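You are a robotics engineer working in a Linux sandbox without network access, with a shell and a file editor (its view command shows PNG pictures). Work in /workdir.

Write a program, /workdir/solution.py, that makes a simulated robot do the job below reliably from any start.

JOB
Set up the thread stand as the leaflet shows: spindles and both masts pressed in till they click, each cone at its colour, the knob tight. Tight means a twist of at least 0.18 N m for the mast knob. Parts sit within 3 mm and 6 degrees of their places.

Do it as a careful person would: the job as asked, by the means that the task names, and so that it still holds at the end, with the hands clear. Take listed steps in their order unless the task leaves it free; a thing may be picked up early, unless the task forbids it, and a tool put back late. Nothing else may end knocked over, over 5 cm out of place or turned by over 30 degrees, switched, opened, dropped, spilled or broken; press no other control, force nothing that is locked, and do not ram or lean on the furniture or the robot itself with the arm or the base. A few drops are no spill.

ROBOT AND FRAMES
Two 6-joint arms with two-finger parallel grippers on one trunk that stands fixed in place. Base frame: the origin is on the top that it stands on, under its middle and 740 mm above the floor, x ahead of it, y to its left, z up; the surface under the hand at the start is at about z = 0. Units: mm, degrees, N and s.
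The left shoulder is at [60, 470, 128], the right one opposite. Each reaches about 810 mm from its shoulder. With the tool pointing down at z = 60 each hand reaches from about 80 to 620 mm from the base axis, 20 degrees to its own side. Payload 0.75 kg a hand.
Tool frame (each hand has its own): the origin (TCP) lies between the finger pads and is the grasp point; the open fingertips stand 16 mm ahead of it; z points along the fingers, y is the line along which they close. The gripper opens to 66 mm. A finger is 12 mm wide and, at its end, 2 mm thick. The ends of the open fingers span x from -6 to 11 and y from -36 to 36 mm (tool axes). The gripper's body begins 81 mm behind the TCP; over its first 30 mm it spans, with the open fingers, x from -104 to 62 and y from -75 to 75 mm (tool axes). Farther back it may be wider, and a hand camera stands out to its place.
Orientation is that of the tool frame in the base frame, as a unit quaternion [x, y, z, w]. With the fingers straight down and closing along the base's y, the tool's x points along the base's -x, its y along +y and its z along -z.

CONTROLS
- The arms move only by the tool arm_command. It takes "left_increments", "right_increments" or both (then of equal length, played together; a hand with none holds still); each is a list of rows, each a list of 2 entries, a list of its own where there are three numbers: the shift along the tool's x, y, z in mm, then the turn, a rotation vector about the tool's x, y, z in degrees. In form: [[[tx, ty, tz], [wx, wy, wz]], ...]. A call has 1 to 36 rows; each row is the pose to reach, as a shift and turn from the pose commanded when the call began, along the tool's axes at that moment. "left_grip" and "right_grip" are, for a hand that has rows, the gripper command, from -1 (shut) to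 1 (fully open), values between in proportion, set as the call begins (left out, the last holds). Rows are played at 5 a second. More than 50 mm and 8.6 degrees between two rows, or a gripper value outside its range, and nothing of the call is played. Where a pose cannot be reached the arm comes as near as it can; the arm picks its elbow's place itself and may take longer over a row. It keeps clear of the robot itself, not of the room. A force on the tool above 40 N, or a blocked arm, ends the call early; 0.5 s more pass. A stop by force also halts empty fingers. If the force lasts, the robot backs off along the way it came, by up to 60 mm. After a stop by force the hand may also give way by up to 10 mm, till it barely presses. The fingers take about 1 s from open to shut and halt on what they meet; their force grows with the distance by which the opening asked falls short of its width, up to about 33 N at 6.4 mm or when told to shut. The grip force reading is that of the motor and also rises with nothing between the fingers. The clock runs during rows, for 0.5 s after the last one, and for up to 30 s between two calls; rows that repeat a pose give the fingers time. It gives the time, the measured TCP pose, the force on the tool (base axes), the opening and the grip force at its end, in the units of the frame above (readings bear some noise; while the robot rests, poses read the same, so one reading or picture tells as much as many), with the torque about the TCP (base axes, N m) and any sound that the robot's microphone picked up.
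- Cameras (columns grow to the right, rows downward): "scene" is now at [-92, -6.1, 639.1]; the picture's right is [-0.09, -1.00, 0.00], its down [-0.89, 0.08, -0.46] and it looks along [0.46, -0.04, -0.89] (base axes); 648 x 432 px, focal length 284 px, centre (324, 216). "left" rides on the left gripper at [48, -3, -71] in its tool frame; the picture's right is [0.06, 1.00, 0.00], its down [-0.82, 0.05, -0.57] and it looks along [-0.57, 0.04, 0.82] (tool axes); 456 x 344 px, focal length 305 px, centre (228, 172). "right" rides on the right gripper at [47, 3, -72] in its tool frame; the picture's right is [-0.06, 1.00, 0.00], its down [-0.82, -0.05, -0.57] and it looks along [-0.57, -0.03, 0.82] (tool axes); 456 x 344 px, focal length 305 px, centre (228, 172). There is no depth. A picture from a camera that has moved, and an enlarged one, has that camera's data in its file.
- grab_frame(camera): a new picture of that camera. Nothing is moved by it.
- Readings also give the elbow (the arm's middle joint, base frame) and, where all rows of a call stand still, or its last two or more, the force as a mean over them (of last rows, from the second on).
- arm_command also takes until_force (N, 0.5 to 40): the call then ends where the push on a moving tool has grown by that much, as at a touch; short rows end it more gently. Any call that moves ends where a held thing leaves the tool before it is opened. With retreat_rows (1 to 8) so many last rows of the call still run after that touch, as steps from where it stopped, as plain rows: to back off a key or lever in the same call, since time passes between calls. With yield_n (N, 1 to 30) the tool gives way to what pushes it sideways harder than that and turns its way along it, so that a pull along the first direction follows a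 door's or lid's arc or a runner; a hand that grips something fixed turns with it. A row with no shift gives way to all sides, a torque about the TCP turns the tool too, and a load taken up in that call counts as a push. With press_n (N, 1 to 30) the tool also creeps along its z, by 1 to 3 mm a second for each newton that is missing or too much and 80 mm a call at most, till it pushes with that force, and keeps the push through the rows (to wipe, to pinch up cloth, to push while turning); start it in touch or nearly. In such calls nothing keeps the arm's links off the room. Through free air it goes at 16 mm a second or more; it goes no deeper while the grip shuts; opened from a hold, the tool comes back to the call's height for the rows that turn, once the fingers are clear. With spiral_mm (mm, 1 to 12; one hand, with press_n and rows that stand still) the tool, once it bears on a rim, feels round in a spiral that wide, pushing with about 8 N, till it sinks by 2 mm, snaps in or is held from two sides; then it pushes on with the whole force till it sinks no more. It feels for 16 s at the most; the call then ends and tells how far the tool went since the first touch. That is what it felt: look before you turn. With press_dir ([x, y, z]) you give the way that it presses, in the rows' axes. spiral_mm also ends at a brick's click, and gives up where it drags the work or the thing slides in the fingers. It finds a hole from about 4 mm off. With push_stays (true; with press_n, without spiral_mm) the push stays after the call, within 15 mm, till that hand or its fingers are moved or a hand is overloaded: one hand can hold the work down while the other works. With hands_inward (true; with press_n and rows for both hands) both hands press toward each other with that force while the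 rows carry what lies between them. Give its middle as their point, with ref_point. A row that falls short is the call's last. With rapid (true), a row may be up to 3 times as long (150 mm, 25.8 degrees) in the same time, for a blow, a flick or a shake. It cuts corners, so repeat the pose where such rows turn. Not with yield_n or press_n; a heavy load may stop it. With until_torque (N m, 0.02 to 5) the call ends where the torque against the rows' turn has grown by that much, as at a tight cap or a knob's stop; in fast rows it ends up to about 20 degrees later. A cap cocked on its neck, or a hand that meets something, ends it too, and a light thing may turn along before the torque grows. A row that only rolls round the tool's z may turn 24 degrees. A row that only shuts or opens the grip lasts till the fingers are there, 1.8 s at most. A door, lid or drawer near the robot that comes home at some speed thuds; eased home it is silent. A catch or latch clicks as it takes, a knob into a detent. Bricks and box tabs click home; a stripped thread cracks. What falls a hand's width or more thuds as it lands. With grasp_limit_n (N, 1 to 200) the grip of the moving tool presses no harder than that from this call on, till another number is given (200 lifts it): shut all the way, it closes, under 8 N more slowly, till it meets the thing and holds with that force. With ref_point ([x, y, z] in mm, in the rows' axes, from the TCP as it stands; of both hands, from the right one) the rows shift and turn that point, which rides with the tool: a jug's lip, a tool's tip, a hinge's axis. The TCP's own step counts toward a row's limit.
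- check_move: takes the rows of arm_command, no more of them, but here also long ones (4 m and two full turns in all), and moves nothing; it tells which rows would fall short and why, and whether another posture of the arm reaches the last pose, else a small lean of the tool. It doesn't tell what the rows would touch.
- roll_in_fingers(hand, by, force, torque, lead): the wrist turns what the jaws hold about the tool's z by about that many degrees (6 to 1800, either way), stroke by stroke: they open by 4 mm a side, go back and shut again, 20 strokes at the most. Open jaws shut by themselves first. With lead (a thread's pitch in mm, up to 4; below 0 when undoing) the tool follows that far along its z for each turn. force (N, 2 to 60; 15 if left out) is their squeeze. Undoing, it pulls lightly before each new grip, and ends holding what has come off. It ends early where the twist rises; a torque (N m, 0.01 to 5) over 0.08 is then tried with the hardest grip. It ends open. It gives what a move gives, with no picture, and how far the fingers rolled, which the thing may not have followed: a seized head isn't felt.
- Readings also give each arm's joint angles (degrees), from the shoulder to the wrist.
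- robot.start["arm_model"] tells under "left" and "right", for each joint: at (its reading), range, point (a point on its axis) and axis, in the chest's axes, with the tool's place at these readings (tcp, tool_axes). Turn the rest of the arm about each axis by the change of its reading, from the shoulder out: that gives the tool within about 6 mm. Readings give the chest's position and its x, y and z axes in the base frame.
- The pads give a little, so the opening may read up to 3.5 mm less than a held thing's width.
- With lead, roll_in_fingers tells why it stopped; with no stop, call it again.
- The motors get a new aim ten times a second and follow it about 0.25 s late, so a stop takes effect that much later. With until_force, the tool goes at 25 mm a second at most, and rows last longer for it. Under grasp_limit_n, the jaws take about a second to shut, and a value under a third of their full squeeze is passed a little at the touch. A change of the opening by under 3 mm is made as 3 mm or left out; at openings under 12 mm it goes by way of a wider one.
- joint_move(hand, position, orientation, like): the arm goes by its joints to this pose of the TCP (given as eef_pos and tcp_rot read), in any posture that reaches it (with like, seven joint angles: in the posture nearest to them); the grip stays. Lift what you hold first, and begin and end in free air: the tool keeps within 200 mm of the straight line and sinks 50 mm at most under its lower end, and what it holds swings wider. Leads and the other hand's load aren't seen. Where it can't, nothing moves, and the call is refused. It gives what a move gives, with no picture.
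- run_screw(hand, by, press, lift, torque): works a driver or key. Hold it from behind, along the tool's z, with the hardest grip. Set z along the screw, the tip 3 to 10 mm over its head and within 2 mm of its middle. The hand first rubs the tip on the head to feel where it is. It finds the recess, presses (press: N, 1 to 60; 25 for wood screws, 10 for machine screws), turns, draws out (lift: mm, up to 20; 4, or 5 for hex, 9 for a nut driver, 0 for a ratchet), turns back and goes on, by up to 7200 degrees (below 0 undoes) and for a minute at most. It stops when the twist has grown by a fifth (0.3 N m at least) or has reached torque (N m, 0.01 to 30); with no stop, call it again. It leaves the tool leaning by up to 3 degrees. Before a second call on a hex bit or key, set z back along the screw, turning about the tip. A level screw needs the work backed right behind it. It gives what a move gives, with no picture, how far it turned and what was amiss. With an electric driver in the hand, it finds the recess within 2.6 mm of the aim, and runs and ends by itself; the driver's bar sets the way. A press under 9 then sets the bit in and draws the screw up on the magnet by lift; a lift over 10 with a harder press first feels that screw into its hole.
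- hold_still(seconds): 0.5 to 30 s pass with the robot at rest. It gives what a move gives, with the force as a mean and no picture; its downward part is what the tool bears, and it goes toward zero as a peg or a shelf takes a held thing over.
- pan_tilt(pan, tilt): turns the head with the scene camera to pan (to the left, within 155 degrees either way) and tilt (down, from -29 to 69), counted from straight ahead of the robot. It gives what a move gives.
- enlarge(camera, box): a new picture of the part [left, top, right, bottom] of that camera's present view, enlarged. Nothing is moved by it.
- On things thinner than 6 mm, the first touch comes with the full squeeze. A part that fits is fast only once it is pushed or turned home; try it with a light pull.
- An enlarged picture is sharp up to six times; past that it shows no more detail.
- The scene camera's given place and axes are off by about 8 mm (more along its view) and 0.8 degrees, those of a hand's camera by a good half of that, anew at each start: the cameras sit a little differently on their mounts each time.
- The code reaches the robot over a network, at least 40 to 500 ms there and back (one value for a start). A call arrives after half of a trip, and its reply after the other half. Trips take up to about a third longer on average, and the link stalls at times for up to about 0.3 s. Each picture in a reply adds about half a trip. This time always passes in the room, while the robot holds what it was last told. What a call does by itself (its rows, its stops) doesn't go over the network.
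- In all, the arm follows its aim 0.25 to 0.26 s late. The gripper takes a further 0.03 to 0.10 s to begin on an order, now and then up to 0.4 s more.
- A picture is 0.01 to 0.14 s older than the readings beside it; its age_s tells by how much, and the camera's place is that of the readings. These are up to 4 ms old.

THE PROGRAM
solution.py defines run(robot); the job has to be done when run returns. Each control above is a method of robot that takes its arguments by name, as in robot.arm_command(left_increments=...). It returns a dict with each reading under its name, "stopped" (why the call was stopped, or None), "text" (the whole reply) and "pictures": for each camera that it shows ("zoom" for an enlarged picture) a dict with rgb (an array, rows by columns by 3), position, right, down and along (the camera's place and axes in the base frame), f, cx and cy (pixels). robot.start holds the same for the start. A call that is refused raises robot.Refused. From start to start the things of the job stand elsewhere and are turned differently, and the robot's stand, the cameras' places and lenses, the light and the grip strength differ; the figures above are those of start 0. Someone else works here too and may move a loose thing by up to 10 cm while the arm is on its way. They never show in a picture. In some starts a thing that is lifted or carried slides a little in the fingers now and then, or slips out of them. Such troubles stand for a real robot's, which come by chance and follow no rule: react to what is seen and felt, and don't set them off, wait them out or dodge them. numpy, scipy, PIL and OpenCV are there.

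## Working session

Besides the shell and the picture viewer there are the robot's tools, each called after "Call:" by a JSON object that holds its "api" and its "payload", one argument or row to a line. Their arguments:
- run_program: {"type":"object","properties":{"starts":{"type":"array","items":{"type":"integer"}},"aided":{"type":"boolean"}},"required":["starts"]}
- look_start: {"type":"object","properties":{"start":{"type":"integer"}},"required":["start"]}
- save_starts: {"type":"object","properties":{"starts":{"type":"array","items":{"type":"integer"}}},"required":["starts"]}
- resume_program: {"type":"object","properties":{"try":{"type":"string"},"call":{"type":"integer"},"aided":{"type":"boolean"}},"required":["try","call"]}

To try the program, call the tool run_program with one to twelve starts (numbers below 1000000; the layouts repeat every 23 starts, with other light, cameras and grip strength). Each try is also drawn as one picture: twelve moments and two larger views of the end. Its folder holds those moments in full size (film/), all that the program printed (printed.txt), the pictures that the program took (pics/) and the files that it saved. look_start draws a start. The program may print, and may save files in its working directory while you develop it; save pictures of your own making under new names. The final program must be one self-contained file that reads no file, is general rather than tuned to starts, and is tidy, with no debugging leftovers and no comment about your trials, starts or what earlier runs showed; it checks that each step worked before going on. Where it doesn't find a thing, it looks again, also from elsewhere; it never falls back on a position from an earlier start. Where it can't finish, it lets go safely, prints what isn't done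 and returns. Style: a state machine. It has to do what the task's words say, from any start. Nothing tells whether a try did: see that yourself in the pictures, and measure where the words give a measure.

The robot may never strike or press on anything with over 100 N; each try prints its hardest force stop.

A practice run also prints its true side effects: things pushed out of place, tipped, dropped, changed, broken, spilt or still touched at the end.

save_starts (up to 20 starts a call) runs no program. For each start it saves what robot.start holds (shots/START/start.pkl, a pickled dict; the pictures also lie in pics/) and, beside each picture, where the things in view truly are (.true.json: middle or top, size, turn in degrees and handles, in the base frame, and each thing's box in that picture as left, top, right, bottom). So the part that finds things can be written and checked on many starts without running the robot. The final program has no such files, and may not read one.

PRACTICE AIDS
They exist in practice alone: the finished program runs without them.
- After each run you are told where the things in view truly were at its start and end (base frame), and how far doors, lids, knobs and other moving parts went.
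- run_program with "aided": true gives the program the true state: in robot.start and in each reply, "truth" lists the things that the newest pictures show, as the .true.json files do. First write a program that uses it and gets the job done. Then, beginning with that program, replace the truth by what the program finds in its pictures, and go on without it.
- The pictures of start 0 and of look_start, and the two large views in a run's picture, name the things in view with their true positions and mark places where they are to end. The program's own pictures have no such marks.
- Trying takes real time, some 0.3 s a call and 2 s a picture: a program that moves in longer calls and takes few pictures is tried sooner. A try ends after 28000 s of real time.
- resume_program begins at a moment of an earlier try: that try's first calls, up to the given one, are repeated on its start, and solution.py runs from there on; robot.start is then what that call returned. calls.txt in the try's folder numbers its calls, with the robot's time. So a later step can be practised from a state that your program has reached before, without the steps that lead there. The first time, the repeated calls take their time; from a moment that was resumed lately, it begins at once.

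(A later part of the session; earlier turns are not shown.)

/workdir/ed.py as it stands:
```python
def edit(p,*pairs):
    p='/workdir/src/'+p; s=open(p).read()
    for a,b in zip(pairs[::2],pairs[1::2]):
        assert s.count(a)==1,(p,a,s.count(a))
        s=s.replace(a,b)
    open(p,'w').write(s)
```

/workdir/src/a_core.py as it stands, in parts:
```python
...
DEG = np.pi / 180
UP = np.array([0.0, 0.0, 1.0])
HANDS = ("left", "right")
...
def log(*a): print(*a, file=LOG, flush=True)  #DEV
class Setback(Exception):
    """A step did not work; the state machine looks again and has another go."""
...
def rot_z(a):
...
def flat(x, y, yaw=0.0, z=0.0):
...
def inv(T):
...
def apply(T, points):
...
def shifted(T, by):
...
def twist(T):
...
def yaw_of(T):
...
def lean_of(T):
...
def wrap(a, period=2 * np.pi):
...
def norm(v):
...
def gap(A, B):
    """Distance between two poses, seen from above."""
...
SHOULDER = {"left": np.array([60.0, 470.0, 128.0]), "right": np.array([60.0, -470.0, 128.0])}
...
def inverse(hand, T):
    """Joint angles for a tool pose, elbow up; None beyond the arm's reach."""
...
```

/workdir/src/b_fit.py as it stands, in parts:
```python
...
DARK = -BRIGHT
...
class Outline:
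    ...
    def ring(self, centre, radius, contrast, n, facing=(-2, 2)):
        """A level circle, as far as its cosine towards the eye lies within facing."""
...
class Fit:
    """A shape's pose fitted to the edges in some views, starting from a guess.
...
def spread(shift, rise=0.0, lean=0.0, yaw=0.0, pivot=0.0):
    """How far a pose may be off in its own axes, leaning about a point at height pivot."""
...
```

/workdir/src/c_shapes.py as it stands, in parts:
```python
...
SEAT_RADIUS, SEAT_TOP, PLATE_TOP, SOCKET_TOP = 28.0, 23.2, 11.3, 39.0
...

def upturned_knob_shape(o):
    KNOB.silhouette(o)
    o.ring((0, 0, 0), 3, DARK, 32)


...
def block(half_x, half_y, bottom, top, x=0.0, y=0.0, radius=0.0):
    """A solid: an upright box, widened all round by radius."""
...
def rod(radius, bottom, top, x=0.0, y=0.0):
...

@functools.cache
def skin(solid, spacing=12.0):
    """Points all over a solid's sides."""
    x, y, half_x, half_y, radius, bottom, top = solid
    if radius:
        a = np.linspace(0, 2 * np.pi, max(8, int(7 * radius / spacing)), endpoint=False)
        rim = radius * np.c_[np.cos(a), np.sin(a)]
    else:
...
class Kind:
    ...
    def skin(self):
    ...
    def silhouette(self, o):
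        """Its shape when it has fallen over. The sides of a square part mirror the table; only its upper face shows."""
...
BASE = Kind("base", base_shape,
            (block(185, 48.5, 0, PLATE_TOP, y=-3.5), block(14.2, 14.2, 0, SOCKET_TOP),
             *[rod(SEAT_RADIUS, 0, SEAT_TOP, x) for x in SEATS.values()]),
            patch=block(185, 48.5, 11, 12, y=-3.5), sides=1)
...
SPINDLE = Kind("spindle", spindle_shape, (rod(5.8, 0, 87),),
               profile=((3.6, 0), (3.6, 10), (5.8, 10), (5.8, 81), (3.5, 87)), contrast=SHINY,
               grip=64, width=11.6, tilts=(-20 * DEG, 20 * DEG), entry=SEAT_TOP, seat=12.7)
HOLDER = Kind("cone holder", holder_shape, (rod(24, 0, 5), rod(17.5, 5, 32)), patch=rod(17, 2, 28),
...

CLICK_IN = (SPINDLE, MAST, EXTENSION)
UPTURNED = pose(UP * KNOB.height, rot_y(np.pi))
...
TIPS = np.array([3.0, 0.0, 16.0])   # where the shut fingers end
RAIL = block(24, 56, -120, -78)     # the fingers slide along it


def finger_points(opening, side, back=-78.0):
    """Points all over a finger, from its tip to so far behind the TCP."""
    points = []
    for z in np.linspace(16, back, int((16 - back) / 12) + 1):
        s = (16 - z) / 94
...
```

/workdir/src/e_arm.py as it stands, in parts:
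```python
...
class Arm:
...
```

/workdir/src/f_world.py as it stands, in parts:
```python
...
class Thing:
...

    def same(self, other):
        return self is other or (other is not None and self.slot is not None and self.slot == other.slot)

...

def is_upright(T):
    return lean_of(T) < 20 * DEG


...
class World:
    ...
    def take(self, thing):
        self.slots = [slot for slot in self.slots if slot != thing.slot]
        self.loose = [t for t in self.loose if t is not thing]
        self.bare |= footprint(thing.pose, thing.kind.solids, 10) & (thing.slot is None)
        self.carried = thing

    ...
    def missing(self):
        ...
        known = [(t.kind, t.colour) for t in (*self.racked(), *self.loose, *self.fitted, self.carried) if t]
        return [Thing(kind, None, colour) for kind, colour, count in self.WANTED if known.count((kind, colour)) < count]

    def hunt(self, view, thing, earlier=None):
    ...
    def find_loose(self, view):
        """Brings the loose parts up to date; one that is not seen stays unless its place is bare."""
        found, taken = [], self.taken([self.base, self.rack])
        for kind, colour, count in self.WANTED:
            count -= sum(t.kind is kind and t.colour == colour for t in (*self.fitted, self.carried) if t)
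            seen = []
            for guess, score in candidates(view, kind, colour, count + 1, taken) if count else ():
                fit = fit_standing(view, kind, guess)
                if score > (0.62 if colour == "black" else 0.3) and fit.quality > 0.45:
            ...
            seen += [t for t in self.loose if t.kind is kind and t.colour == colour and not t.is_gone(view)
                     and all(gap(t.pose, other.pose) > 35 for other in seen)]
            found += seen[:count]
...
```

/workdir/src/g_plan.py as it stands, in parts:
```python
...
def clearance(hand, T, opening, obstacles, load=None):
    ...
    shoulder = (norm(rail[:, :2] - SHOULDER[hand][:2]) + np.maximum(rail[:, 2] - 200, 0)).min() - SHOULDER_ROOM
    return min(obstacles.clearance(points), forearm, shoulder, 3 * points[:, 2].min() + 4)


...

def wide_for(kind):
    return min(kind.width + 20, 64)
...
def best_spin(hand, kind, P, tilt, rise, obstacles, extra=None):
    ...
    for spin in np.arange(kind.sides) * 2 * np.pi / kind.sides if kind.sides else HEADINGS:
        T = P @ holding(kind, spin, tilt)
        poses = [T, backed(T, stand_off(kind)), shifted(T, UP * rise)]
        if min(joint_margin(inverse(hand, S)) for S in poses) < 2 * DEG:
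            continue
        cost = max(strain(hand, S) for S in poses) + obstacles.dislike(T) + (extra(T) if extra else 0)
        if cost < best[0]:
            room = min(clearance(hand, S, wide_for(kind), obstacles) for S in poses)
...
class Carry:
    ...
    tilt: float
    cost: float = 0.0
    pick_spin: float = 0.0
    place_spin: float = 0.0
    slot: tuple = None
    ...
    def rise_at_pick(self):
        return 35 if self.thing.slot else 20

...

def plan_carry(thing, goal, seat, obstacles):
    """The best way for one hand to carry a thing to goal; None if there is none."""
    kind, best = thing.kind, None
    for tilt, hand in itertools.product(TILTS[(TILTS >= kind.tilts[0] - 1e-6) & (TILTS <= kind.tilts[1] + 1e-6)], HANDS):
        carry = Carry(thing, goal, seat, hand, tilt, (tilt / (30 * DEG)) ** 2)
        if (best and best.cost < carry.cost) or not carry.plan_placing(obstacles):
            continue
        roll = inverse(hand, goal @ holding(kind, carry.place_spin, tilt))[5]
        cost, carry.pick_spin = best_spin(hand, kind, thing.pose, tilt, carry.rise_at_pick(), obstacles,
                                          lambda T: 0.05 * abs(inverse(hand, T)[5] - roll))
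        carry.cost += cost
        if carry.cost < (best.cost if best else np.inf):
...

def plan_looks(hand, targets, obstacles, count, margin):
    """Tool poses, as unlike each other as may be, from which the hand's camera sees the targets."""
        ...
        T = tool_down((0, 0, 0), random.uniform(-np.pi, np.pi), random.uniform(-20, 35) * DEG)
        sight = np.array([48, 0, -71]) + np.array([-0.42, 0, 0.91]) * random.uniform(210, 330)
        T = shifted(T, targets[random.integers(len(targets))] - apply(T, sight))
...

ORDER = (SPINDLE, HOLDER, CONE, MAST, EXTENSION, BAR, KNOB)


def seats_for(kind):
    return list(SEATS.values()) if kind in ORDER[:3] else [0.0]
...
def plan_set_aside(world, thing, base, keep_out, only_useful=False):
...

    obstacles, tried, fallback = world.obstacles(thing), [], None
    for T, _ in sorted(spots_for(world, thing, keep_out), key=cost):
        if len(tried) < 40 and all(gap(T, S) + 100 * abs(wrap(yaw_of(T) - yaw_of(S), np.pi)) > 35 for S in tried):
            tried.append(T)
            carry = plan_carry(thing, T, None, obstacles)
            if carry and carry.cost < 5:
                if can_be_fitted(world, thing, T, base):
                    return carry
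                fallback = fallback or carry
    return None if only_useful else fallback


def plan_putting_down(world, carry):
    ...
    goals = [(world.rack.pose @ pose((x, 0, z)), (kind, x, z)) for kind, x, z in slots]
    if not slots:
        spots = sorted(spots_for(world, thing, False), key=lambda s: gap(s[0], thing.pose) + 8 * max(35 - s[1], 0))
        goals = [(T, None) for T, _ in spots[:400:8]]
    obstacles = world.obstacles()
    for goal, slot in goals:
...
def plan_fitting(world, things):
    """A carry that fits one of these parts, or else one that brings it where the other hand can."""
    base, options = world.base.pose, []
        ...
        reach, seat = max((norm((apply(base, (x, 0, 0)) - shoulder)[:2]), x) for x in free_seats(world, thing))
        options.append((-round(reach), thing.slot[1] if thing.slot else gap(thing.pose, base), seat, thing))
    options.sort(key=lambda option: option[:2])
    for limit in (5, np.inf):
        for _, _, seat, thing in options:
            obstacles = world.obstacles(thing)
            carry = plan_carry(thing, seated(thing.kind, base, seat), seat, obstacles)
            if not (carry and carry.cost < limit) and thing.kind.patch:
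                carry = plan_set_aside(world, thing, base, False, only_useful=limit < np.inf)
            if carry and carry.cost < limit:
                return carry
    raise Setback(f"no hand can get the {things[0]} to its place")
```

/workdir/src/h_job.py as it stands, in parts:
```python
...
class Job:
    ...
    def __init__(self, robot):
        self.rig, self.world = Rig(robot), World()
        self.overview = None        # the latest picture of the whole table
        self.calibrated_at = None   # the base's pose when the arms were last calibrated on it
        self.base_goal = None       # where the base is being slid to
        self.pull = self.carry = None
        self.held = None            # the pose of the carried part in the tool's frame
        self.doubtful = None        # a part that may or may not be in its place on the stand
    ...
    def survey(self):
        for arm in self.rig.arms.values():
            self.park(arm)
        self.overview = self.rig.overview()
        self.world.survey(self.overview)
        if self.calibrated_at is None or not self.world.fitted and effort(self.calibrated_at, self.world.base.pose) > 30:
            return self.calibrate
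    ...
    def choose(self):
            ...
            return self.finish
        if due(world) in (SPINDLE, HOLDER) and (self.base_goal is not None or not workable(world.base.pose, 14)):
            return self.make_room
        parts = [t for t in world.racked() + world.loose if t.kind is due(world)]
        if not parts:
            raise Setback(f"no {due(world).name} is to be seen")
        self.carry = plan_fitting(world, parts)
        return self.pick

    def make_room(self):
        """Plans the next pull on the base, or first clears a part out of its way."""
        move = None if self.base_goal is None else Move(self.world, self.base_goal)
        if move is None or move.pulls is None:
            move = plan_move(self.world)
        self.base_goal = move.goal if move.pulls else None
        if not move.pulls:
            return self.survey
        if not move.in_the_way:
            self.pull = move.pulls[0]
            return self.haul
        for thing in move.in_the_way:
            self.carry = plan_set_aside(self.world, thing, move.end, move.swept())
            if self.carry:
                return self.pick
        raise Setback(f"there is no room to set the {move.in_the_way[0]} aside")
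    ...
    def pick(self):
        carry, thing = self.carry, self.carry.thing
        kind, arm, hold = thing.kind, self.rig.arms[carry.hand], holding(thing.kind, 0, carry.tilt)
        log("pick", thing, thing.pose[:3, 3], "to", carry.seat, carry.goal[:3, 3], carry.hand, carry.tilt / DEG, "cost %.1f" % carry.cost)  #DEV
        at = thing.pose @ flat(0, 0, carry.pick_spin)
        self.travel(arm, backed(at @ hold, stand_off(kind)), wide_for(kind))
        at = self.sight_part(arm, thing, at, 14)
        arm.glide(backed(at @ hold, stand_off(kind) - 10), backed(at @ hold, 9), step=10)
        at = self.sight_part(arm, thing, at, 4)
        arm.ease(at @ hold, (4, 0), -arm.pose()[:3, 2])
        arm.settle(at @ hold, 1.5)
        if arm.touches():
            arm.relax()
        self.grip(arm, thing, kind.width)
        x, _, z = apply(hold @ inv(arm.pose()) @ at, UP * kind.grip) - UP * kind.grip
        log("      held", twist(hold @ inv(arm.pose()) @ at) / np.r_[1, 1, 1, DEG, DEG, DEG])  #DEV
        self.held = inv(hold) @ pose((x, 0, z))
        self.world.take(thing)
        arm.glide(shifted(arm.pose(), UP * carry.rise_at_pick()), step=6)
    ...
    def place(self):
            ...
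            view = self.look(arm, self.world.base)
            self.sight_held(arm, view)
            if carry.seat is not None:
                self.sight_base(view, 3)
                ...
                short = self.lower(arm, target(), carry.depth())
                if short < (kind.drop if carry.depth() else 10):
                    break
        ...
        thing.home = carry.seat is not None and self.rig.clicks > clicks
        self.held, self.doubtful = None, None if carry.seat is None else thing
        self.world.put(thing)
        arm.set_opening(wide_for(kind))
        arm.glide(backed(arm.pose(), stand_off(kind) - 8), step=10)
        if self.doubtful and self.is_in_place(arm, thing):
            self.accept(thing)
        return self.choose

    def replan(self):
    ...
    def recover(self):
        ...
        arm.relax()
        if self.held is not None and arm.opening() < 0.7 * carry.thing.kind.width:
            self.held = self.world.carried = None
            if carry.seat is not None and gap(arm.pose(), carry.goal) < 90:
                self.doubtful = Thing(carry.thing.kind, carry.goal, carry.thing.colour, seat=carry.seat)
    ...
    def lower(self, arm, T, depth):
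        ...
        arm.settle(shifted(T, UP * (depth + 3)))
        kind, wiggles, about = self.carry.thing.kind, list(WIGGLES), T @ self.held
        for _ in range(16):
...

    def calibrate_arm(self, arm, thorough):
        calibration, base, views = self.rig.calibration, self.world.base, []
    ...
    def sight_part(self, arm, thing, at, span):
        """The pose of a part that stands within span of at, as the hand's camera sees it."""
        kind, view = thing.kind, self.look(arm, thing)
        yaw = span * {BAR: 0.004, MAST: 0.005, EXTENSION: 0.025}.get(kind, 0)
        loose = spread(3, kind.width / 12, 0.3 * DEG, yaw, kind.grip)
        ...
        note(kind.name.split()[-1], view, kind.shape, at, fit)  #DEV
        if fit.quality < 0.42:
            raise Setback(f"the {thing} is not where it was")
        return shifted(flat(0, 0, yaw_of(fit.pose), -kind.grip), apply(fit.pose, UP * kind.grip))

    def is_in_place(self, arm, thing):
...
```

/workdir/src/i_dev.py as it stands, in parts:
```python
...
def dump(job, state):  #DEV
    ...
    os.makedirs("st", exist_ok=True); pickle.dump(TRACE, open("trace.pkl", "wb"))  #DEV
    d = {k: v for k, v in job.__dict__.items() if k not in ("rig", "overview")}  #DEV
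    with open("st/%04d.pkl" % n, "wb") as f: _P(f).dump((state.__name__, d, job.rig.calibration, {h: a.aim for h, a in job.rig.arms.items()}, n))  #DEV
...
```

```bash
cd /workdir && python3 - <<'EOF'
from ed import edit
edit('c_shapes.py','''def upturned_knob_shape(o):
    KNOB.silhouette(o)
    o.ring((0, 0, 0), 3, DARK, 32)
''','''def knob_hole_shape(o):
    o.ring((0, 0, 0), 3, DARK, 32)


def upturned_knob_shape(o):
    KNOB.silhouette(o)
    knob_hole_shape(o)
''',
'''@functools.cache
def hand_points(opening):
    """Points all over the hand: fingers, rail, wrist, camera and the housing opposite it."""
    housing = [block(41, half, -145, -85, x=-65) for half in (24, 12)]
    body = [RAIL, block(12, 56, -120, -78), *housing, rod(34, -200, -120), block(20, 14, -95, -62, x=44)]
    return np.vstack([finger_points(opening, -1), finger_points(opening, 1), *map(skin, body)])
''','''@functools.cache
def hand_points(opening):
    return np.vstack([PALM, finger_points(opening, -1), finger_points(opening, 1)])
''',
'''RAIL = block(24, 56, -120, -78)     # the fingers slide along it
''','''RAIL = block(24, 56, -120, -78)     # the fingers slide along it

# Points all over the hand but for its fingers: rail, wrist, camera and the housing opposite it.
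PALM = np.vstack([skin(solid) for solid in (
    RAIL, block(12, 56, -120, -78), rod(34, -200, -120), block(20, 14, -95, -62, x=44),
    block(41, 24, -145, -85, x=-65), block(41, 12, -145, -85, x=-65))])
''')
edit('f_world.py','''    def same(self, other):''','''    def is_astray(self):
        """Whether a loose part rests otherwise than such parts are laid out."""
        return self.slot is None and (self.kind.patch is None or not is_upright(self.pose) or self.pose[2, 3] > 6)

    def same(self, other):''',
'''        found, taken = [], self.taken([self.base, self.rack])
        for kind, colour, count in self.WANTED:
            count -= sum(t.kind is kind and t.colour == colour for t in (*self.fitted, self.carried) if t)
            seen = []
            for guess, score in candidates(view, kind, colour, count + 1, taken) if count else ():
''','''        found = [t for t in self.loose if t.is_astray() and not t.is_gone(view)]
        taken = self.taken([self.base, self.rack, *found])
        for kind, colour, count in self.WANTED:
            count -= sum(t.kind is kind and t.colour == colour for t in (*self.fitted, *found, self.carried) if t)
            seen = []
            for guess, score in candidates(view, kind, colour, count + 1, taken) if count and colour else ():
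''','''                     and all(gap(t.pose, other.pose) > 35 for other in seen)]''','''                     and t not in found and all(gap(t.pose, other.pose) > 35 for other in seen)]''',
'''        return [Thing(kind, None, colour) for kind, colour, count in self.WANTED if known.count((kind, colour)) < count]
''','''        missing = [Thing(kind, None, colour) for kind, colour, count in self.WANTED if known.count((kind, colour)) < count]
        return sorted(missing, key=lambda thing: ORDER.index(thing.kind))

    def forget(self, thing):
        self.loose = [t for t in self.loose if t is not thing]
''',
'''        self.loose = [t for t in self.loose if t is not thing]
        self.bare |= footprint(thing.pose, thing.kind.solids, 10)''','''        self.forget(thing)
        self.bare |= footprint(thing.pose, thing.kind.solids, 10)''',
'''def is_upright(T):''','''def identify(views, thing, heights):
    """The best fit of a part that rests about where thing is, on the table or at one of some heights."""
    kind, fits = thing.kind, []
    for z in heights:
        for fit in rummage(views[0], kind, np.r_[thing.middle()[:2], z], 30, 3):
            middle = apply(fit.pose, UP * kind.height / 2)
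            for T in [fit.pose, pose(middle, rot_z(np.pi)) @ pose(-middle) @ fit.pose][:2 - is_upright(fit.pose)]:
                fits.append(fit_resting(views, kind, fit.shape, T, 5 if z else 1))
                fits[-1].quality -= 0.06 * bool(z)
    return max(fits, key=lambda fit: fit.quality, default=None)


def is_upright(T):''')
edit('g_plan.py','''ORDER = (SPINDLE, HOLDER, CONE, MAST, EXTENSION, BAR, KNOB)


''','',
'''    return min(obstacles.clearance(points), forearm, shoulder, 3 * points[:, 2].min() + 4)
''','''    table = min(3 * points[:, 2].min() + 4, points[:len(PALM), 2].min() + 1)
    return min(obstacles.clearance(points), forearm, shoulder, table)
''',
'''def wide_for(kind):''','''def grasp(P, kind, spin, tilt):
    """The tool's pose on a part at P, drawn back as far as the fingertips need to clear the table."""
    T = P @ holding(kind, spin, tilt)
    lowest = apply(T, finger_points(0, 1, back=16))[:, 2].min()
    return backed(T, max(1 - lowest, 0) / max(-T[2, 2], 0.5))


def wide_for(kind):''',
'''        T = P @ holding(kind, spin, tilt)
        poses = [T, backed(T, stand_off(kind)), shifted(T, UP * rise)]
        if min(''','''        T = P @ holding(kind, spin, tilt)
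        if abs(T[2, 1]) > 0.15 or T[2, 2] > -0.4:
            continue
        T = grasp(P, kind, spin, tilt)
        poses = [T, backed(T, stand_off(kind)), shifted(T, UP * rise)]
        if min(''',
'''    cost: float = 0.0
    pick_spin''','''    cost: float = 0.0
    pick_tilt: float = 0.0
    pick_spin''',
'return 35 if self.thing.slot else 20','return 35 if self.thing.pose[2, 3] > 2 else 20',
'''def plan_carry(thing, goal, seat, obstacles):''','''def tilts_for(thing, goal):
    """How the hand may be tilted on a part as it sets it down and as it takes it: (tilt, cost, tilt).

    The table leaves room to turn a fallen part by little over a right angle; it drops the rest of the way.
    """
    if is_upright(thing.pose):
        low, high = thing.kind.tilts
        return [(tilt, (tilt / (30 * DEG)) ** 2, tilt) for tilt in TILTS if low - 1e-6 < tilt < high + 1e-6]
    before, after = lean_of(thing.pose), lean_of(goal)
    mean, rest = (before + after) / 2, max(before - after - 94 * DEG, 0) / 2
    return [(side * (mean + more - rest), (more / (25 * DEG)) ** 2, side * (mean + more + rest))
            for more in np.array([0, 4, -4, 8, -8, 20, -20, 35, -35]) * DEG for side in (1, -1)]


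def plan_carry(thing, goal, seat, obstacles):''',
'''    for tilt, hand in itertools.product(TILTS[(TILTS >= kind.tilts[0] - 1e-6) & (TILTS <= kind.tilts[1] + 1e-6)], HANDS):
        carry = Carry(thing, goal, seat, hand, tilt, (tilt / (30 * DEG)) ** 2)
        if (best and best.cost < carry.cost) or not carry.plan_placing(obstacles):
            continue
        roll = inverse(hand, goal @ holding(kind, carry.place_spin, tilt))[5]
        cost, carry.pick_spin = best_spin(hand, kind, thing.pose, tilt, carry.rise_at_pick(), obstacles,
                                          lambda T: 0.05 * abs(inverse(hand, T)[5] - roll))
''','''    for tilts, hand in itertools.product(tilts_for(thing, goal), HANDS):
        carry = Carry(thing, goal, seat, hand, *tilts)
        plan_picking = functools.partial(best_spin, hand, kind, thing.pose, carry.pick_tilt, carry.rise_at_pick(), obstacles)
        if (best and best.cost < carry.cost) or not (is_upright(thing.pose) or plan_picking()[0] < np.inf):
            continue
        if not carry.plan_placing(obstacles):
            continue
        roll = inverse(hand, grasp(goal, kind, carry.place_spin, carry.tilt))[5]
        cost, carry.pick_spin = plan_picking(lambda T: 0.05 * abs(inverse(hand, T)[5] - roll))
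''',
'''def plan_looks(hand, targets, obstacles, count, margin):''','''def plan_looks(hand, targets, obstacles, count, margin, distances=(210, 330)):''',
'random.uniform(210, 330)','random.uniform(*distances)',
'''    obstacles, tried, fallback = world.obstacles(thing), [], None
    for T, _ in sorted(spots_for(world, thing, keep_out), key=cost):
        if len(tried) < 40 and all(gap(T, S) + 100 * abs(wrap(yaw_of(T) - yaw_of(S), np.pi)) > 35 for S in tried):
            tried.append(T)
            carry = plan_carry(thing, T, None, obstacles)
            if carry and carry.cost < 5:
                if can_be_fitted(world, thing, T, base):
                    return carry
                fallback = fallback or carry
    return None if only_useful else fallback
''','''    obstacles, spots, fallback = world.obstacles(thing), sorted(spots_for(world, thing, keep_out), key=cost), None
    for T in unlike([T for T, _ in spots], 40):
        carry = plan_carry(thing, T, None, obstacles)
        if carry and carry.cost < (5 if is_upright(thing.pose) else 8):
            if can_be_fitted(world, thing, T, base):
                return carry
            fallback = fallback or carry
    if not fallback and not is_upright(thing.pose):
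        return plan_turning(thing, unlike([T for T, spare in spots if spare > thing.kind.height / 2 + 5], 10), obstacles)
    return None if only_useful else fallback


def unlike(poses, count):
    """The first few poses, leaving out those that are much like one before."""
    chosen = []
    for T in poses:
        if len(chosen) < count and all(gap(T, S) + 100 * abs(wrap(yaw_of(T) - yaw_of(S), np.pi)) > 35 for S in chosen):
            chosen.append(T)
    return chosen


def plan_turning(thing, spots, obstacles):
    """A carry that lays a fallen part on its side in such a way that a hand can stand it up."""
    options = []
    for T in spots:
        for yaw in HEADINGS[::3]:
            goal = flat(*T[:2, 3], yaw) @ thing.kind.lying
            first = plan_carry(thing, goal, None, obstacles)
            second = first and plan_carry(Thing(thing.kind, goal), T, None, obstacles)
            options += [(first.cost + 2 * second.cost, first)] if second else []
        if len(options) > 4:
            break
    return min(options, key=lambda option: option[0], default=(0, None))[1]
''',
'''    if not slots:
        spots = sorted(spots_for(world, thing, False), key=lambda s: gap(s[0], thing.pose) + 8 * max(35 - s[1], 0))
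        goals = [(T, None) for T, _ in spots[:400:8]]
''','''    spots = sorted(spots_for(world, thing, False), key=lambda s: gap(s[0], thing.pose) + 8 * max(35 - s[1], 0))
    goals += [(T if is_upright(carry.goal) else T @ thing.kind.lying, None) for T, _ in spots[:400:8]]
''',
'''        options.append((-round(reach), thing.slot[1] if thing.slot else gap(thing.pose, base), seat, thing))
    options.sort(key=lambda option: option[:2])
    for limit in (5, np.inf):
        for _, _, seat, thing in options:
            obstacles = world.obstacles(thing)
            carry = plan_carry(thing, seated(thing.kind, base, seat), seat, obstacles)
            if not (carry and carry.cost < limit) and thing.kind.patch:
                carry = plan_set_aside(world, thing, base, False, only_useful=limit < np.inf)
            if carry and carry.cost < limit:
                return carry
''','''        rank = (not thing.is_astray(), -round(reach), thing.slot[1] if thing.slot else gap(thing.pose, base))
        options.append((rank, seat, thing))
    for limit, (_, seat, thing) in itertools.product((5, np.inf), sorted(options, key=lambda option: option[0])):
        if is_upright(thing.pose):
            carry = plan_carry(thing, seated(thing.kind, base, seat), seat, world.obstacles(thing))
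            if carry and carry.cost < limit:
                return carry
        only_useful = limit < np.inf and is_upright(thing.pose)
        if thing.slot is None and (carry := plan_set_aside(world, thing, base, False, only_useful)):
            return carry
    for thing in things:
        around = footprint(thing.pose, thing.kind.solids, 100)
        for other in sorted(world.loose, key=lambda t: gap(t.pose, thing.pose)):
            if other is not thing and (around & footprint(other.pose, other.kind.solids, 0)).any():
                if carry := plan_set_aside(world, other, base, around):
                    return carry
''','''    """A carry that fits one of these parts, or else one that brings it where the other hand can."""''',
'''    """A carry that fits one of these parts, or else stands it where it can be fitted from, or clears its surroundings."""''')
edit('c_shapes.py','CLICK_IN = (','ORDER = (SPINDLE, HOLDER, CONE, MAST, EXTENSION, BAR, KNOB)\nCLICK_IN = (')
edit('h_job.py','''        self.overview = None        # the latest picture of the whole table
''','''        self.overview = None        # the latest picture of the whole table
        self.complete = None        # the latest such picture with no part missing
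        self.lost_at = None         # where a part was last known to be
        self.hunts = 0              # how many have been in vain
''',
'''        for arm in self.rig.arms.values():
            self.park(arm)
        self.overview = self.rig.overview()
        self.world.survey(self.overview)
        if self''','''        self.look_over()
        if self''',
'''        if due(world) in (SPINDLE, HOLDER) and (self.base_goal is not None or not workable(world.base.pose, 14)):
            return self.make_room
        parts = [t for t in world.racked() + world.loose if t.kind is due(world)]
        if not parts:
            raise Setback(f"no {due(world).name} is to be seen")
        self.carry = plan_fitting(world, parts)
        return self.pick
''','''        parts = [t for t in world.racked() + world.loose if t.kind is due(world)]
        if not parts or (world.missing() and not self.hunts):
            return self.hunt if self.hunts < 3 else self.give_up
        if due(world) in (SPINDLE, HOLDER) and (self.base_goal is not None or not workable(world.base.pose, 14)):
            return self.make_room
        self.carry = plan_fitting(world, parts)
        return self.pick

    def hunt(self):
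        """Looks for a missing part, which may have fallen over or onto something."""
        self.look_over()
        for thing in self.world.missing()[:1]:
            for view, earlier in self.outlooks():
                if any(self.examine(guess) for guess in self.world.hunt(view, thing, earlier)[:2]):
                    break
            else:
                self.hunts += 1
                raise Setback(f"the {thing} is nowhere to be seen")
        self.hunts = 0
        return self.choose
''',
'''        kind, arm, hold = thing.kind, self.rig.arms[carry.hand], holding(thing.kind, 0, carry.tilt)
        log("pick", thing, thing.pose[:3, 3], "to", carry.seat, carry.goal[:3, 3], carry.hand, carry.tilt / DEG, "cost %.1f" % carry.cost)  #DEV
        at = thing.pose @ flat(0, 0, carry.pick_spin)
        self.travel(arm, backed(at @ hold, stand_off(kind)), wide_for(kind))
        at = self.sight_part(arm, thing, at, 14)
        arm.glide(backed(at @ hold, stand_off(kind) - 10), backed(at @ hold, 9), step=10)
        at = self.sight_part(arm, thing, at, 4)
        arm.ease(at @ hold, (4, 0), -arm.pose()[:3, 2])
        arm.settle(at @ hold, 1.5)
        if arm.touches():
            arm.relax()
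        self.grip(arm, thing, kind.width)
        x, _, z = apply(hold @ inv(arm.pose()) @ at, UP * kind.grip) - UP * kind.grip
        log("      held", twist(hold @ inv(arm.pose()) @ at) / np.r_[1, 1, 1, DEG, DEG, DEG])  #DEV
        self.held = inv(hold) @ pose((x, 0, z))
''','''        kind, arm, at = thing.kind, self.rig.arms[carry.hand], thing.pose @ flat(0, 0, carry.pick_spin)
        log("pick", thing, thing.pose[:3, 3], "lean %.0f" % (lean_of(at) / DEG), "to", carry.seat, carry.goal[:3, 3], "lean %.0f" % (lean_of(carry.goal) / DEG), carry.hand, "tilt %.0f %.0f" % (carry.pick_tilt / DEG, carry.tilt / DEG), "cost %.1f" % carry.cost)  #DEV

        def tool(back=0.0):
            return backed(grasp(at, kind, 0, carry.pick_tilt), back)
        self.travel(arm, tool(stand_off(kind)), wide_for(kind))
        at = self.sight_part(arm, thing, at, 14)
        arm.glide(tool(stand_off(kind) - 10), tool(9), step=10)
        at = self.sight_part(arm, thing, at, 4)
        arm.ease(tool(), (4, 0), -arm.pose()[:3, 2])
        arm.settle(tool(), 1.5)
        if arm.touches():
            arm.relax()
        self.grip(arm, thing, kind.width)
        x, _, z = apply(holding(kind, 0, carry.pick_tilt) @ inv(arm.pose()) @ at, UP * kind.grip) - UP * kind.grip
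        log("      held", twist(holding(kind, 0, carry.pick_tilt) @ inv(arm.pose()) @ at) / np.r_[1, 1, 1, DEG, DEG, DEG])  #DEV
        self.held = inv(holding(kind, 0, carry.tilt)) @ pose((x, 0, z))
''',
'''            self.sight_held(arm, view)
            if carry.seat''','''            if is_upright(thing.pose):
                self.sight_held(arm, view)
            if carry.seat''',
'if short < (kind.drop if carry.depth() else 10):','if short < (kind.drop if carry.depth() else 25):',
'''        self.held, self.doubtful = None, None if carry.seat is None else thing
        self.world.put(thing)
        arm.set_opening(wide_for(kind))
        arm.glide(backed(arm.pose(), stand_off(kind) - 8), step=10)
        if self.doubtful and self.is_in_place(arm, thing):
            self.accept(thing)
        return self.choose
''','''        self.carry, self.held, self.doubtful = None, None, None if carry.seat is None else thing
        self.world.put(thing)
        arm.set_opening(wide_for(kind))
        arm.glide(backed(arm.pose(), stand_off(kind) - 8), step=10)
        if self.doubtful and self.is_in_place(arm, thing):
            self.accept(thing)
        if not is_upright(carry.goal) and not self.examine(thing):
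            raise Setback(f"the {thing} has rolled away")
        return self.choose
''',
'''        if self.held is not None and arm.opening() < 0.7 * carry.thing.kind.width:
            self.held = self.world.carried = None
''','''        if self.held is None and carry:
            self.carry, self.lost_at = None, carry.thing.middle()
            self.world.forget(carry.thing)
        elif self.held is not None and arm.opening() < 0.7 * carry.thing.kind.width:
            self.held = self.carry = self.world.carried = None
            self.lost_at = arm.pose()[:3, 3] * (1, 1, 0)
''',
'kind, wiggles, about = self.carry.thing.kind, list(WIGGLES), T @ self.held','kind, wiggles, about = self.carry.thing.kind, list(WIGGLES) if depth else [], T @ self.held',
'''    def calibrate_arm(self''','''    def look_over(self):
        for arm in self.rig.arms.values():
            self.park(arm)
        if self.overview and not self.was_short:
            self.complete = self.overview
        self.overview = self.rig.overview()
        self.world.survey(self.overview)
        self.was_short = bool(self.world.missing())

    def looks_at(self, point, count, distances):
        """Views of a point from the hand that is nearest to it."""
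        for hand in sorted(HANDS, key=lambda hand: norm(point - SHOULDER[hand])):
            poses = plan_looks(hand, [point], self.obstacles(), count, 25, distances)
            for T in poses:
                self.travel(self.rig.arms[hand], T, 66)
                yield self.rig.arms[hand].look()
            if poses:
                return

    def outlooks(self):
        """Views to hunt in, each with an earlier one to compare it with: the overview, then the hands' views."""
        for arm in self.rig.arms.values():
            arm.hide_in(self.overview)
        yield from ((self.overview, earlier) for earlier in dict.fromkeys([self.complete, None]))
        start = self.world.base.middle() if self.lost_at is None else self.lost_at
        points = [np.array([x, y, 0.0]) for x in (130, 370, 600) for y in (-420, -140, 140, 420)]
        for point in [start] + sorted(points, key=lambda point: norm(point - start)):
            yield from ((view, None) for view in self.looks_at(point, 1 + (point is start), (250, 330)))

    def examine(self, thing):
        """Finds a loose part's pose from close by, from two sides; forgets the part if it is not there."""
        world, middle = self.world, thing.middle()
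        world.forget(thing)
        world.put(thing)
        views = list(self.looks_at(middle, 2, 150 + thing.kind.height / 4 + np.array([0, 40])))
        world.forget(thing)
        for view, known in itertools.product(views, [MOUNTS] + world.things()):
            known.hide_in(view)
        raised = min(outside(t.kind.solids[0], apply(inv(t.pose), middle)) for t in (world.base, world.rack)) < 50
        fit = identify(views, thing, (0, PLATE_TOP, SEAT_TOP) if raised else (0, 6)) if views else None
        self.lost_at = middle
        if fit: [note("examine_" + thing.kind.name.split()[-1], view, fit.shape, thing.pose, fit) for view in views]  #DEV
        if fit is None or fit.quality < 0.45:
            return False
        thing.pose = levelled(thing.kind, fit.pose)
        world.put(thing)
        return True

    def calibrate_arm(self''',
'''        kind, view = thing.kind, self.look(arm, thing)
        yaw = span''','''        if not is_upright(at):
            return at
        kind, view = thing.kind, self.look(arm, thing)
        yaw = span''',
'''        if fit.quality < 0.42:
            raise Setback(f"the {thing} is not where it was")
        return shifted(flat(0, 0, yaw_of(fit.pose), -kind.grip), apply(fit.pose, UP * kind.grip))
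''','''        if kind is KNOB and Fit([view], knob_hole_shape, fit.pose @ UPTURNED, spread(1), (5, 3, 2)).quality > 0.75:
            thing.pose, self.carry = fit.pose @ UPTURNED, None
            raise Setback("the knob is upside down")
        if fit.quality < 0.42:
            raise Setback(f"the {thing} is not where it was")
        return levelled(kind, fit.pose)
''',
'''        self.complete = None        # the latest such picture with no part missing
''','''        self.was_short = False      # whether a part was missing in it
        self.complete = None        # the last picture before it with no part missing
''')
edit('f_world.py','''def is_upright(T):''','''def levelled(kind, T):
    """A standing part's pose without the slight lean of a fit."""
    return shifted(flat(0, 0, yaw_of(T), -kind.grip), apply(T, UP * kind.grip)) if is_upright(T) else T


def is_upright(T):''')
edit('i_dev.py','if k not in ("rig", "overview")}','if k not in ("rig", "overview", "complete")}')
EOF
python3 build.py
cat > t_up.py <<'EOF'
"""offline: how often can a fallen part be stood up?"""
from t_plan import *
random=np.random.default_rng(int(sys.argv[1]))
for n in range(int(sys.argv[2])):
    s=int(random.integers(23)); w=load(s)
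    try: m=plan_move(w)
    except Setback: continue
    for th in m.in_the_way: th.pose=plan_set_aside(w,th,m.end,m.swept()).goal
    w.bare|=footprint(w.base.pose,BASE.solids,15); w.move_base(m.end)
    for kind in (SPINDLE,HOLDER,CONE,MAST,EXTENSION,KNOB,'up'):
        rest=UPTURNED if kind=='up' else kind.lying; kind=KNOB if kind=='up' else kind
        w.fitted=[Thing(k,seated(k,w.base.pose,x),seat=x) for k in ORDER[:ORDER.index(kind)] for x in seats_for(k)]
        src=[t for t in w.racked()+w.loose if t.kind is kind]
        if not src: continue
        keep=list(w.loose),list(w.slots)
        w.loose=[t for t in w.loose if ORDER.index(t.kind)>=ORDER.index(kind)]; w.slots=[x for x in w.slots if ORDER.index(x[0])>=ORDER.index(kind)]
        th=src[random.integers(len(src))]; w.take(th); w.carried=None; p0=th.pose[:2,3]; th.slot=None
        for _ in range(200):
            u=random.uniform(0.1,1); p=p0*(1-u)+w.base.pose[:2,3]*u+random.normal(0,50,2)
            th.pose=flat(*p,random.uniform(0,6.28))@rest
            if w.obstacles().clearance(apply(th.pose,kind.skin))>0 and -550<p[1] and p[0]>-20: break
        room=w.obstacles().clearance(apply(th.pose,kind.skin)); w.put(th); out=[]; t0=time.time(); at=dict(PARK); mid=th.middle()
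        try:
            for step in range(5):
                c=plan_fitting(w,[th]); k=c.thing.kind
                out.append(('fit' if c.seat is not None else 'clear' if c.thing is not th else 'up' if is_upright(c.goal) else 'lay')+f'{c.hand[0].upper()}{c.pick_tilt/DEG:.0f}({c.cost:.1f})')
                G=grasp(c.thing.pose,k,c.pick_spin,c.pick_tilt); find_route(c.hand,at[c.hand],backed(G,stand_off(k)),wide_for(k),w.obstacles())
                D=grasp(c.goal,k,c.place_spin,c.tilt); r=find_route(c.hand,shifted(G,UP*c.rise_at_pick()),shifted(D,UP*c.rise_at_goal()),k.width,w.obstacles(c.thing),apply(inv(holding(k,0,c.tilt)),k.skin))
                at=dict(PARK); at[c.hand]=backed(D,stand_off(k)-8); c.thing.pose=c.goal
                if c.seat is not None: break
        except Setback as e: out.append('FAIL '+str(e))
        print(s,kind.name,mid.round(),'room %.0f'%room,'%.0fs'%(time.time()-t0),*out,flush=True)
        w.loose,w.slots=[t for t in keep[0] if t is not th],keep[1]
        if kind is KNOB: w.loose.append(th); th.pose=flat(*p0)
EOF
(timeout 500 python3 t_up.py 1 5 > u1.txt 2>&1) & timeout 500 python3 t_up.py 2 5; wait; cat u1.txt
```

```text
2470 lines
19 spindle [ 323. -171.    6.] room 6 27s clearR10(0.5) upR53(2.2) fitR0(0.0)
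19 cone holder [ 276. -164.   19.] room 7 2s upR-58(1.7) fitR0(1.1)
19 cone [341. 315.  25.] room 8 6s layL104(0.2) upR-58(0.3) fitL20(0.7)
19 lower mast [ 348. -176.    8.] room 39 2s upR65(2.9) fitR0(0.0)
19 mast extension [ 390. -261.    9.] room 50 2s upR66(2.5) fitR10(0.1)
19 knob [ 258. -189.   15.] room 36 3s upR49(1.5) fitR10(0.5)
19 knob [ 191. -228.    9.] room 50 4s upR-129(3.1) fitR10(0.5)
2 spindle [ 443. -161.    6.] room 23 1s upR53(1.7) fitR10(0.1)
2 cone holder [ 451. -114.   19.] room 50 14s layR-109(0.1) upR66(0.7) fitR10(1.3)
2 cone [257. 354.  25.] room 15 37s clearL0(0.0) clearL10(0.1) upL54(0.3) fitR30(1.1)
2 lower mast [ 402. -191.    8.] room 10 2s upR-65(2.3) fitR0(0.0)
2 mast extension [ 329. -371.    9.] room 45 2s upR-54(3.1) fitR10(0.1)
2 knob [ 208. -129.   15.] room 43 21s layR-94(0.8) upR-41(0.9) fitR10(0.5)
2 knob [ 242. -264.    9.] room 33 3s upR-129(3.1) fitR10(0.5)
17 spindle [ 365. -100.    6.] room 34 1s upL-49(1.4) fitR10(0.1)
17 cone holder [351. -81.  19.] room 7 2s upR-54(1.1) fitR10(1.3)
17 cone [264. 138.  25.] room 21 1s upL54(0.2) fitR0(0.0)
17 lower mast [ 445. -252.    8.] room 8 17s FAIL no hand can get the lower mast to its place
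17 mast extension [ 329. -438.    9.] room 13 2s upR-54(2.1) fitR10(0.1)
10 spindle [ 367. -211.    6.] room 18 7s layR-98(2.7) upR-49(1.4) fitR10(0.1)
10 cone holder [385. -54.  19.] room 42 9s layR-109(0.2) upR66(0.8) fitR10(1.3)
10 cone [102.  60.  25.] room 23 8s layL-104(0.2) upL-50(0.0) fitL10(0.1)
10 lower mast [ 353. -132.    8.] room 24 2s upR-53(1.9) fitR0(0.0)
10 mast extension [ 240. -178.    9.] room 15 9s layR-92(2.4) upR-50(1.8) fitR10(0.1)
10 knob [ 229. -157.   15.] room 32 2s upR-41(0.9) fitR10(0.5)
10 knob [ 219. -181.    9.] room 40 4s upR-129(2.9) fitR10(0.5)
11 spindle [ 414. -128.    6.] room 28 1s upL-53(2.0) fitR0(0.0)
11 cone holder [165. -77.  19.] room 15 12s layR113(1.3) upR66(1.2) fitR0(1.1)
11 cone [210. 261.  25.] room 10 21s clearL-15(0.3) upL54(0.9) fitR0(0.0)
11 lower mast [ 413. -334.    8.] room 17 2s upR-49(1.7) fitR0(0.0)
11 mast extension [ 233. -378.    9.] room 31 5s layR-99(3.1) upR50(1.6) fitR10(0.2)
11 knob [ 369. -335.   15.] room 50 2s upR-41(1.0) fitR10(0.6)
11 knob [ 294. -293.    9.] room 2 3s upR-129(3.0) fitR10(0.6)
10 spindle [ 288. -148.    6.] room 36 1s upR-53(1.4) fitR10(0.1)
10 cone holder [ 307. -109.   19.] room 29 3s upR66(2.3) fitR10(1.3)
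10 cone [359. 163.  25.] room 50 6s layL-96(0.0) upL-50(0.1) fitL10(0.1)
10 lower mast [ 331. -271.    8.] room 28 2s upR-45(1.8) fitR0(0.0)
10 mast extension [ 275. -304.    9.] room 38 2s upR-54(2.5) fitR10(0.1)
10 knob [ 181. -180.   15.] room 13 3s upR-37(1.9) fitR10(0.5)
10 knob [ 308. -253.    9.] room 50 3s upR-129(2.9) fitR10(0.5)
8 spindle [ 362. -246.    6.] room 0 73s clearR0(1.1) clearR0(0.1) clearR0(0.1) upR-49(1.5) fitR0(0.1)
8 cone holder [356. -48.  19.] room 45 2s upL-58(1.5) fitR0(1.1)
8 cone [387. 229.  25.] room 50 1s upL54(0.2) fitL0(0.0)
8 lower mast [ 339. -256.    8.] room 4 21s clearR0(0.0) FAIL no hand can get the lower mast to its place
8 mast extension [ 262. -276.    9.] room 23 2s upR50(1.5) fitR10(0.1)
8 knob [ 149. -176.   15.] room 50 2s upR-41(1.3) fitR10(0.6)
8 knob [ 195. -163.    9.] room 19 4s upR-129(2.9) fitR10(0.6)
12 spindle [ 368. -170.    6.] room 37 1s upR-53(1.4) fitR20(0.4)
12 cone holder [ 432. -162.   19.] room 50 7s layR109(0.1) upR66(0.7) fitR20(1.8)
12 cone [268. 179.  25.] room 20 76s clearL0(0.0) clearL-15(0.3) clearL-15(0.3) clearR0(2.2) layL88(1.1)
12 lower mast [ 432. -418.    8.] room 48 1s upR49(1.4) fitR0(0.0)
12 mast extension [ 235. -300.    9.] room 9 3s layR112(4.2) upR-46(1.4) fitR10(0.1)
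15 spindle [296. -80.   6.] room 29 0s upR65(2.2) fitL10(0.2)
15 cone holder [ 238. -197.   19.] room 50 2s upR-58(1.3) fitR20(1.8)
15 cone [237. 413.  25.] room 8 17s clearL0(0.0) layL-116(1.6) upR-50(0.2) fitR0(0.0)
15 lower mast [ 358. -204.    8.] room 7 2s upR-65(2.5) fitR0(0.1)
15 mast extension [ 220. -195.    9.] room 45 2s upR66(3.1) fitR10(0.1)
21 spindle [ 442. -175.    6.] room 19 1s upR65(2.3) fitR10(0.2)
21 cone holder [415. -99.  19.] room 19 13s layR-105(0.2) upR66(1.1) fitR10(1.5)
21 cone [370. 229.  25.] room 0 5s layL76(1.5) upL54(0.2) fitL20(0.7)
21 lower mast [ 470. -173.    8.] room 0 5s layR90(2.6) upR-53(1.5) fitR0(0.0)
21 mast extension [ 380. -285.    9.] room 5 14s FAIL no hand can get the mast extension to its place
21 knob [ 406. -353.   15.] room 50 8s layR90(0.1) upR-41(0.9) fitR10(0.5)
21 knob [ 243. -321.    9.] room 17 3s upR137(3.1) fitR10(0.5)
```

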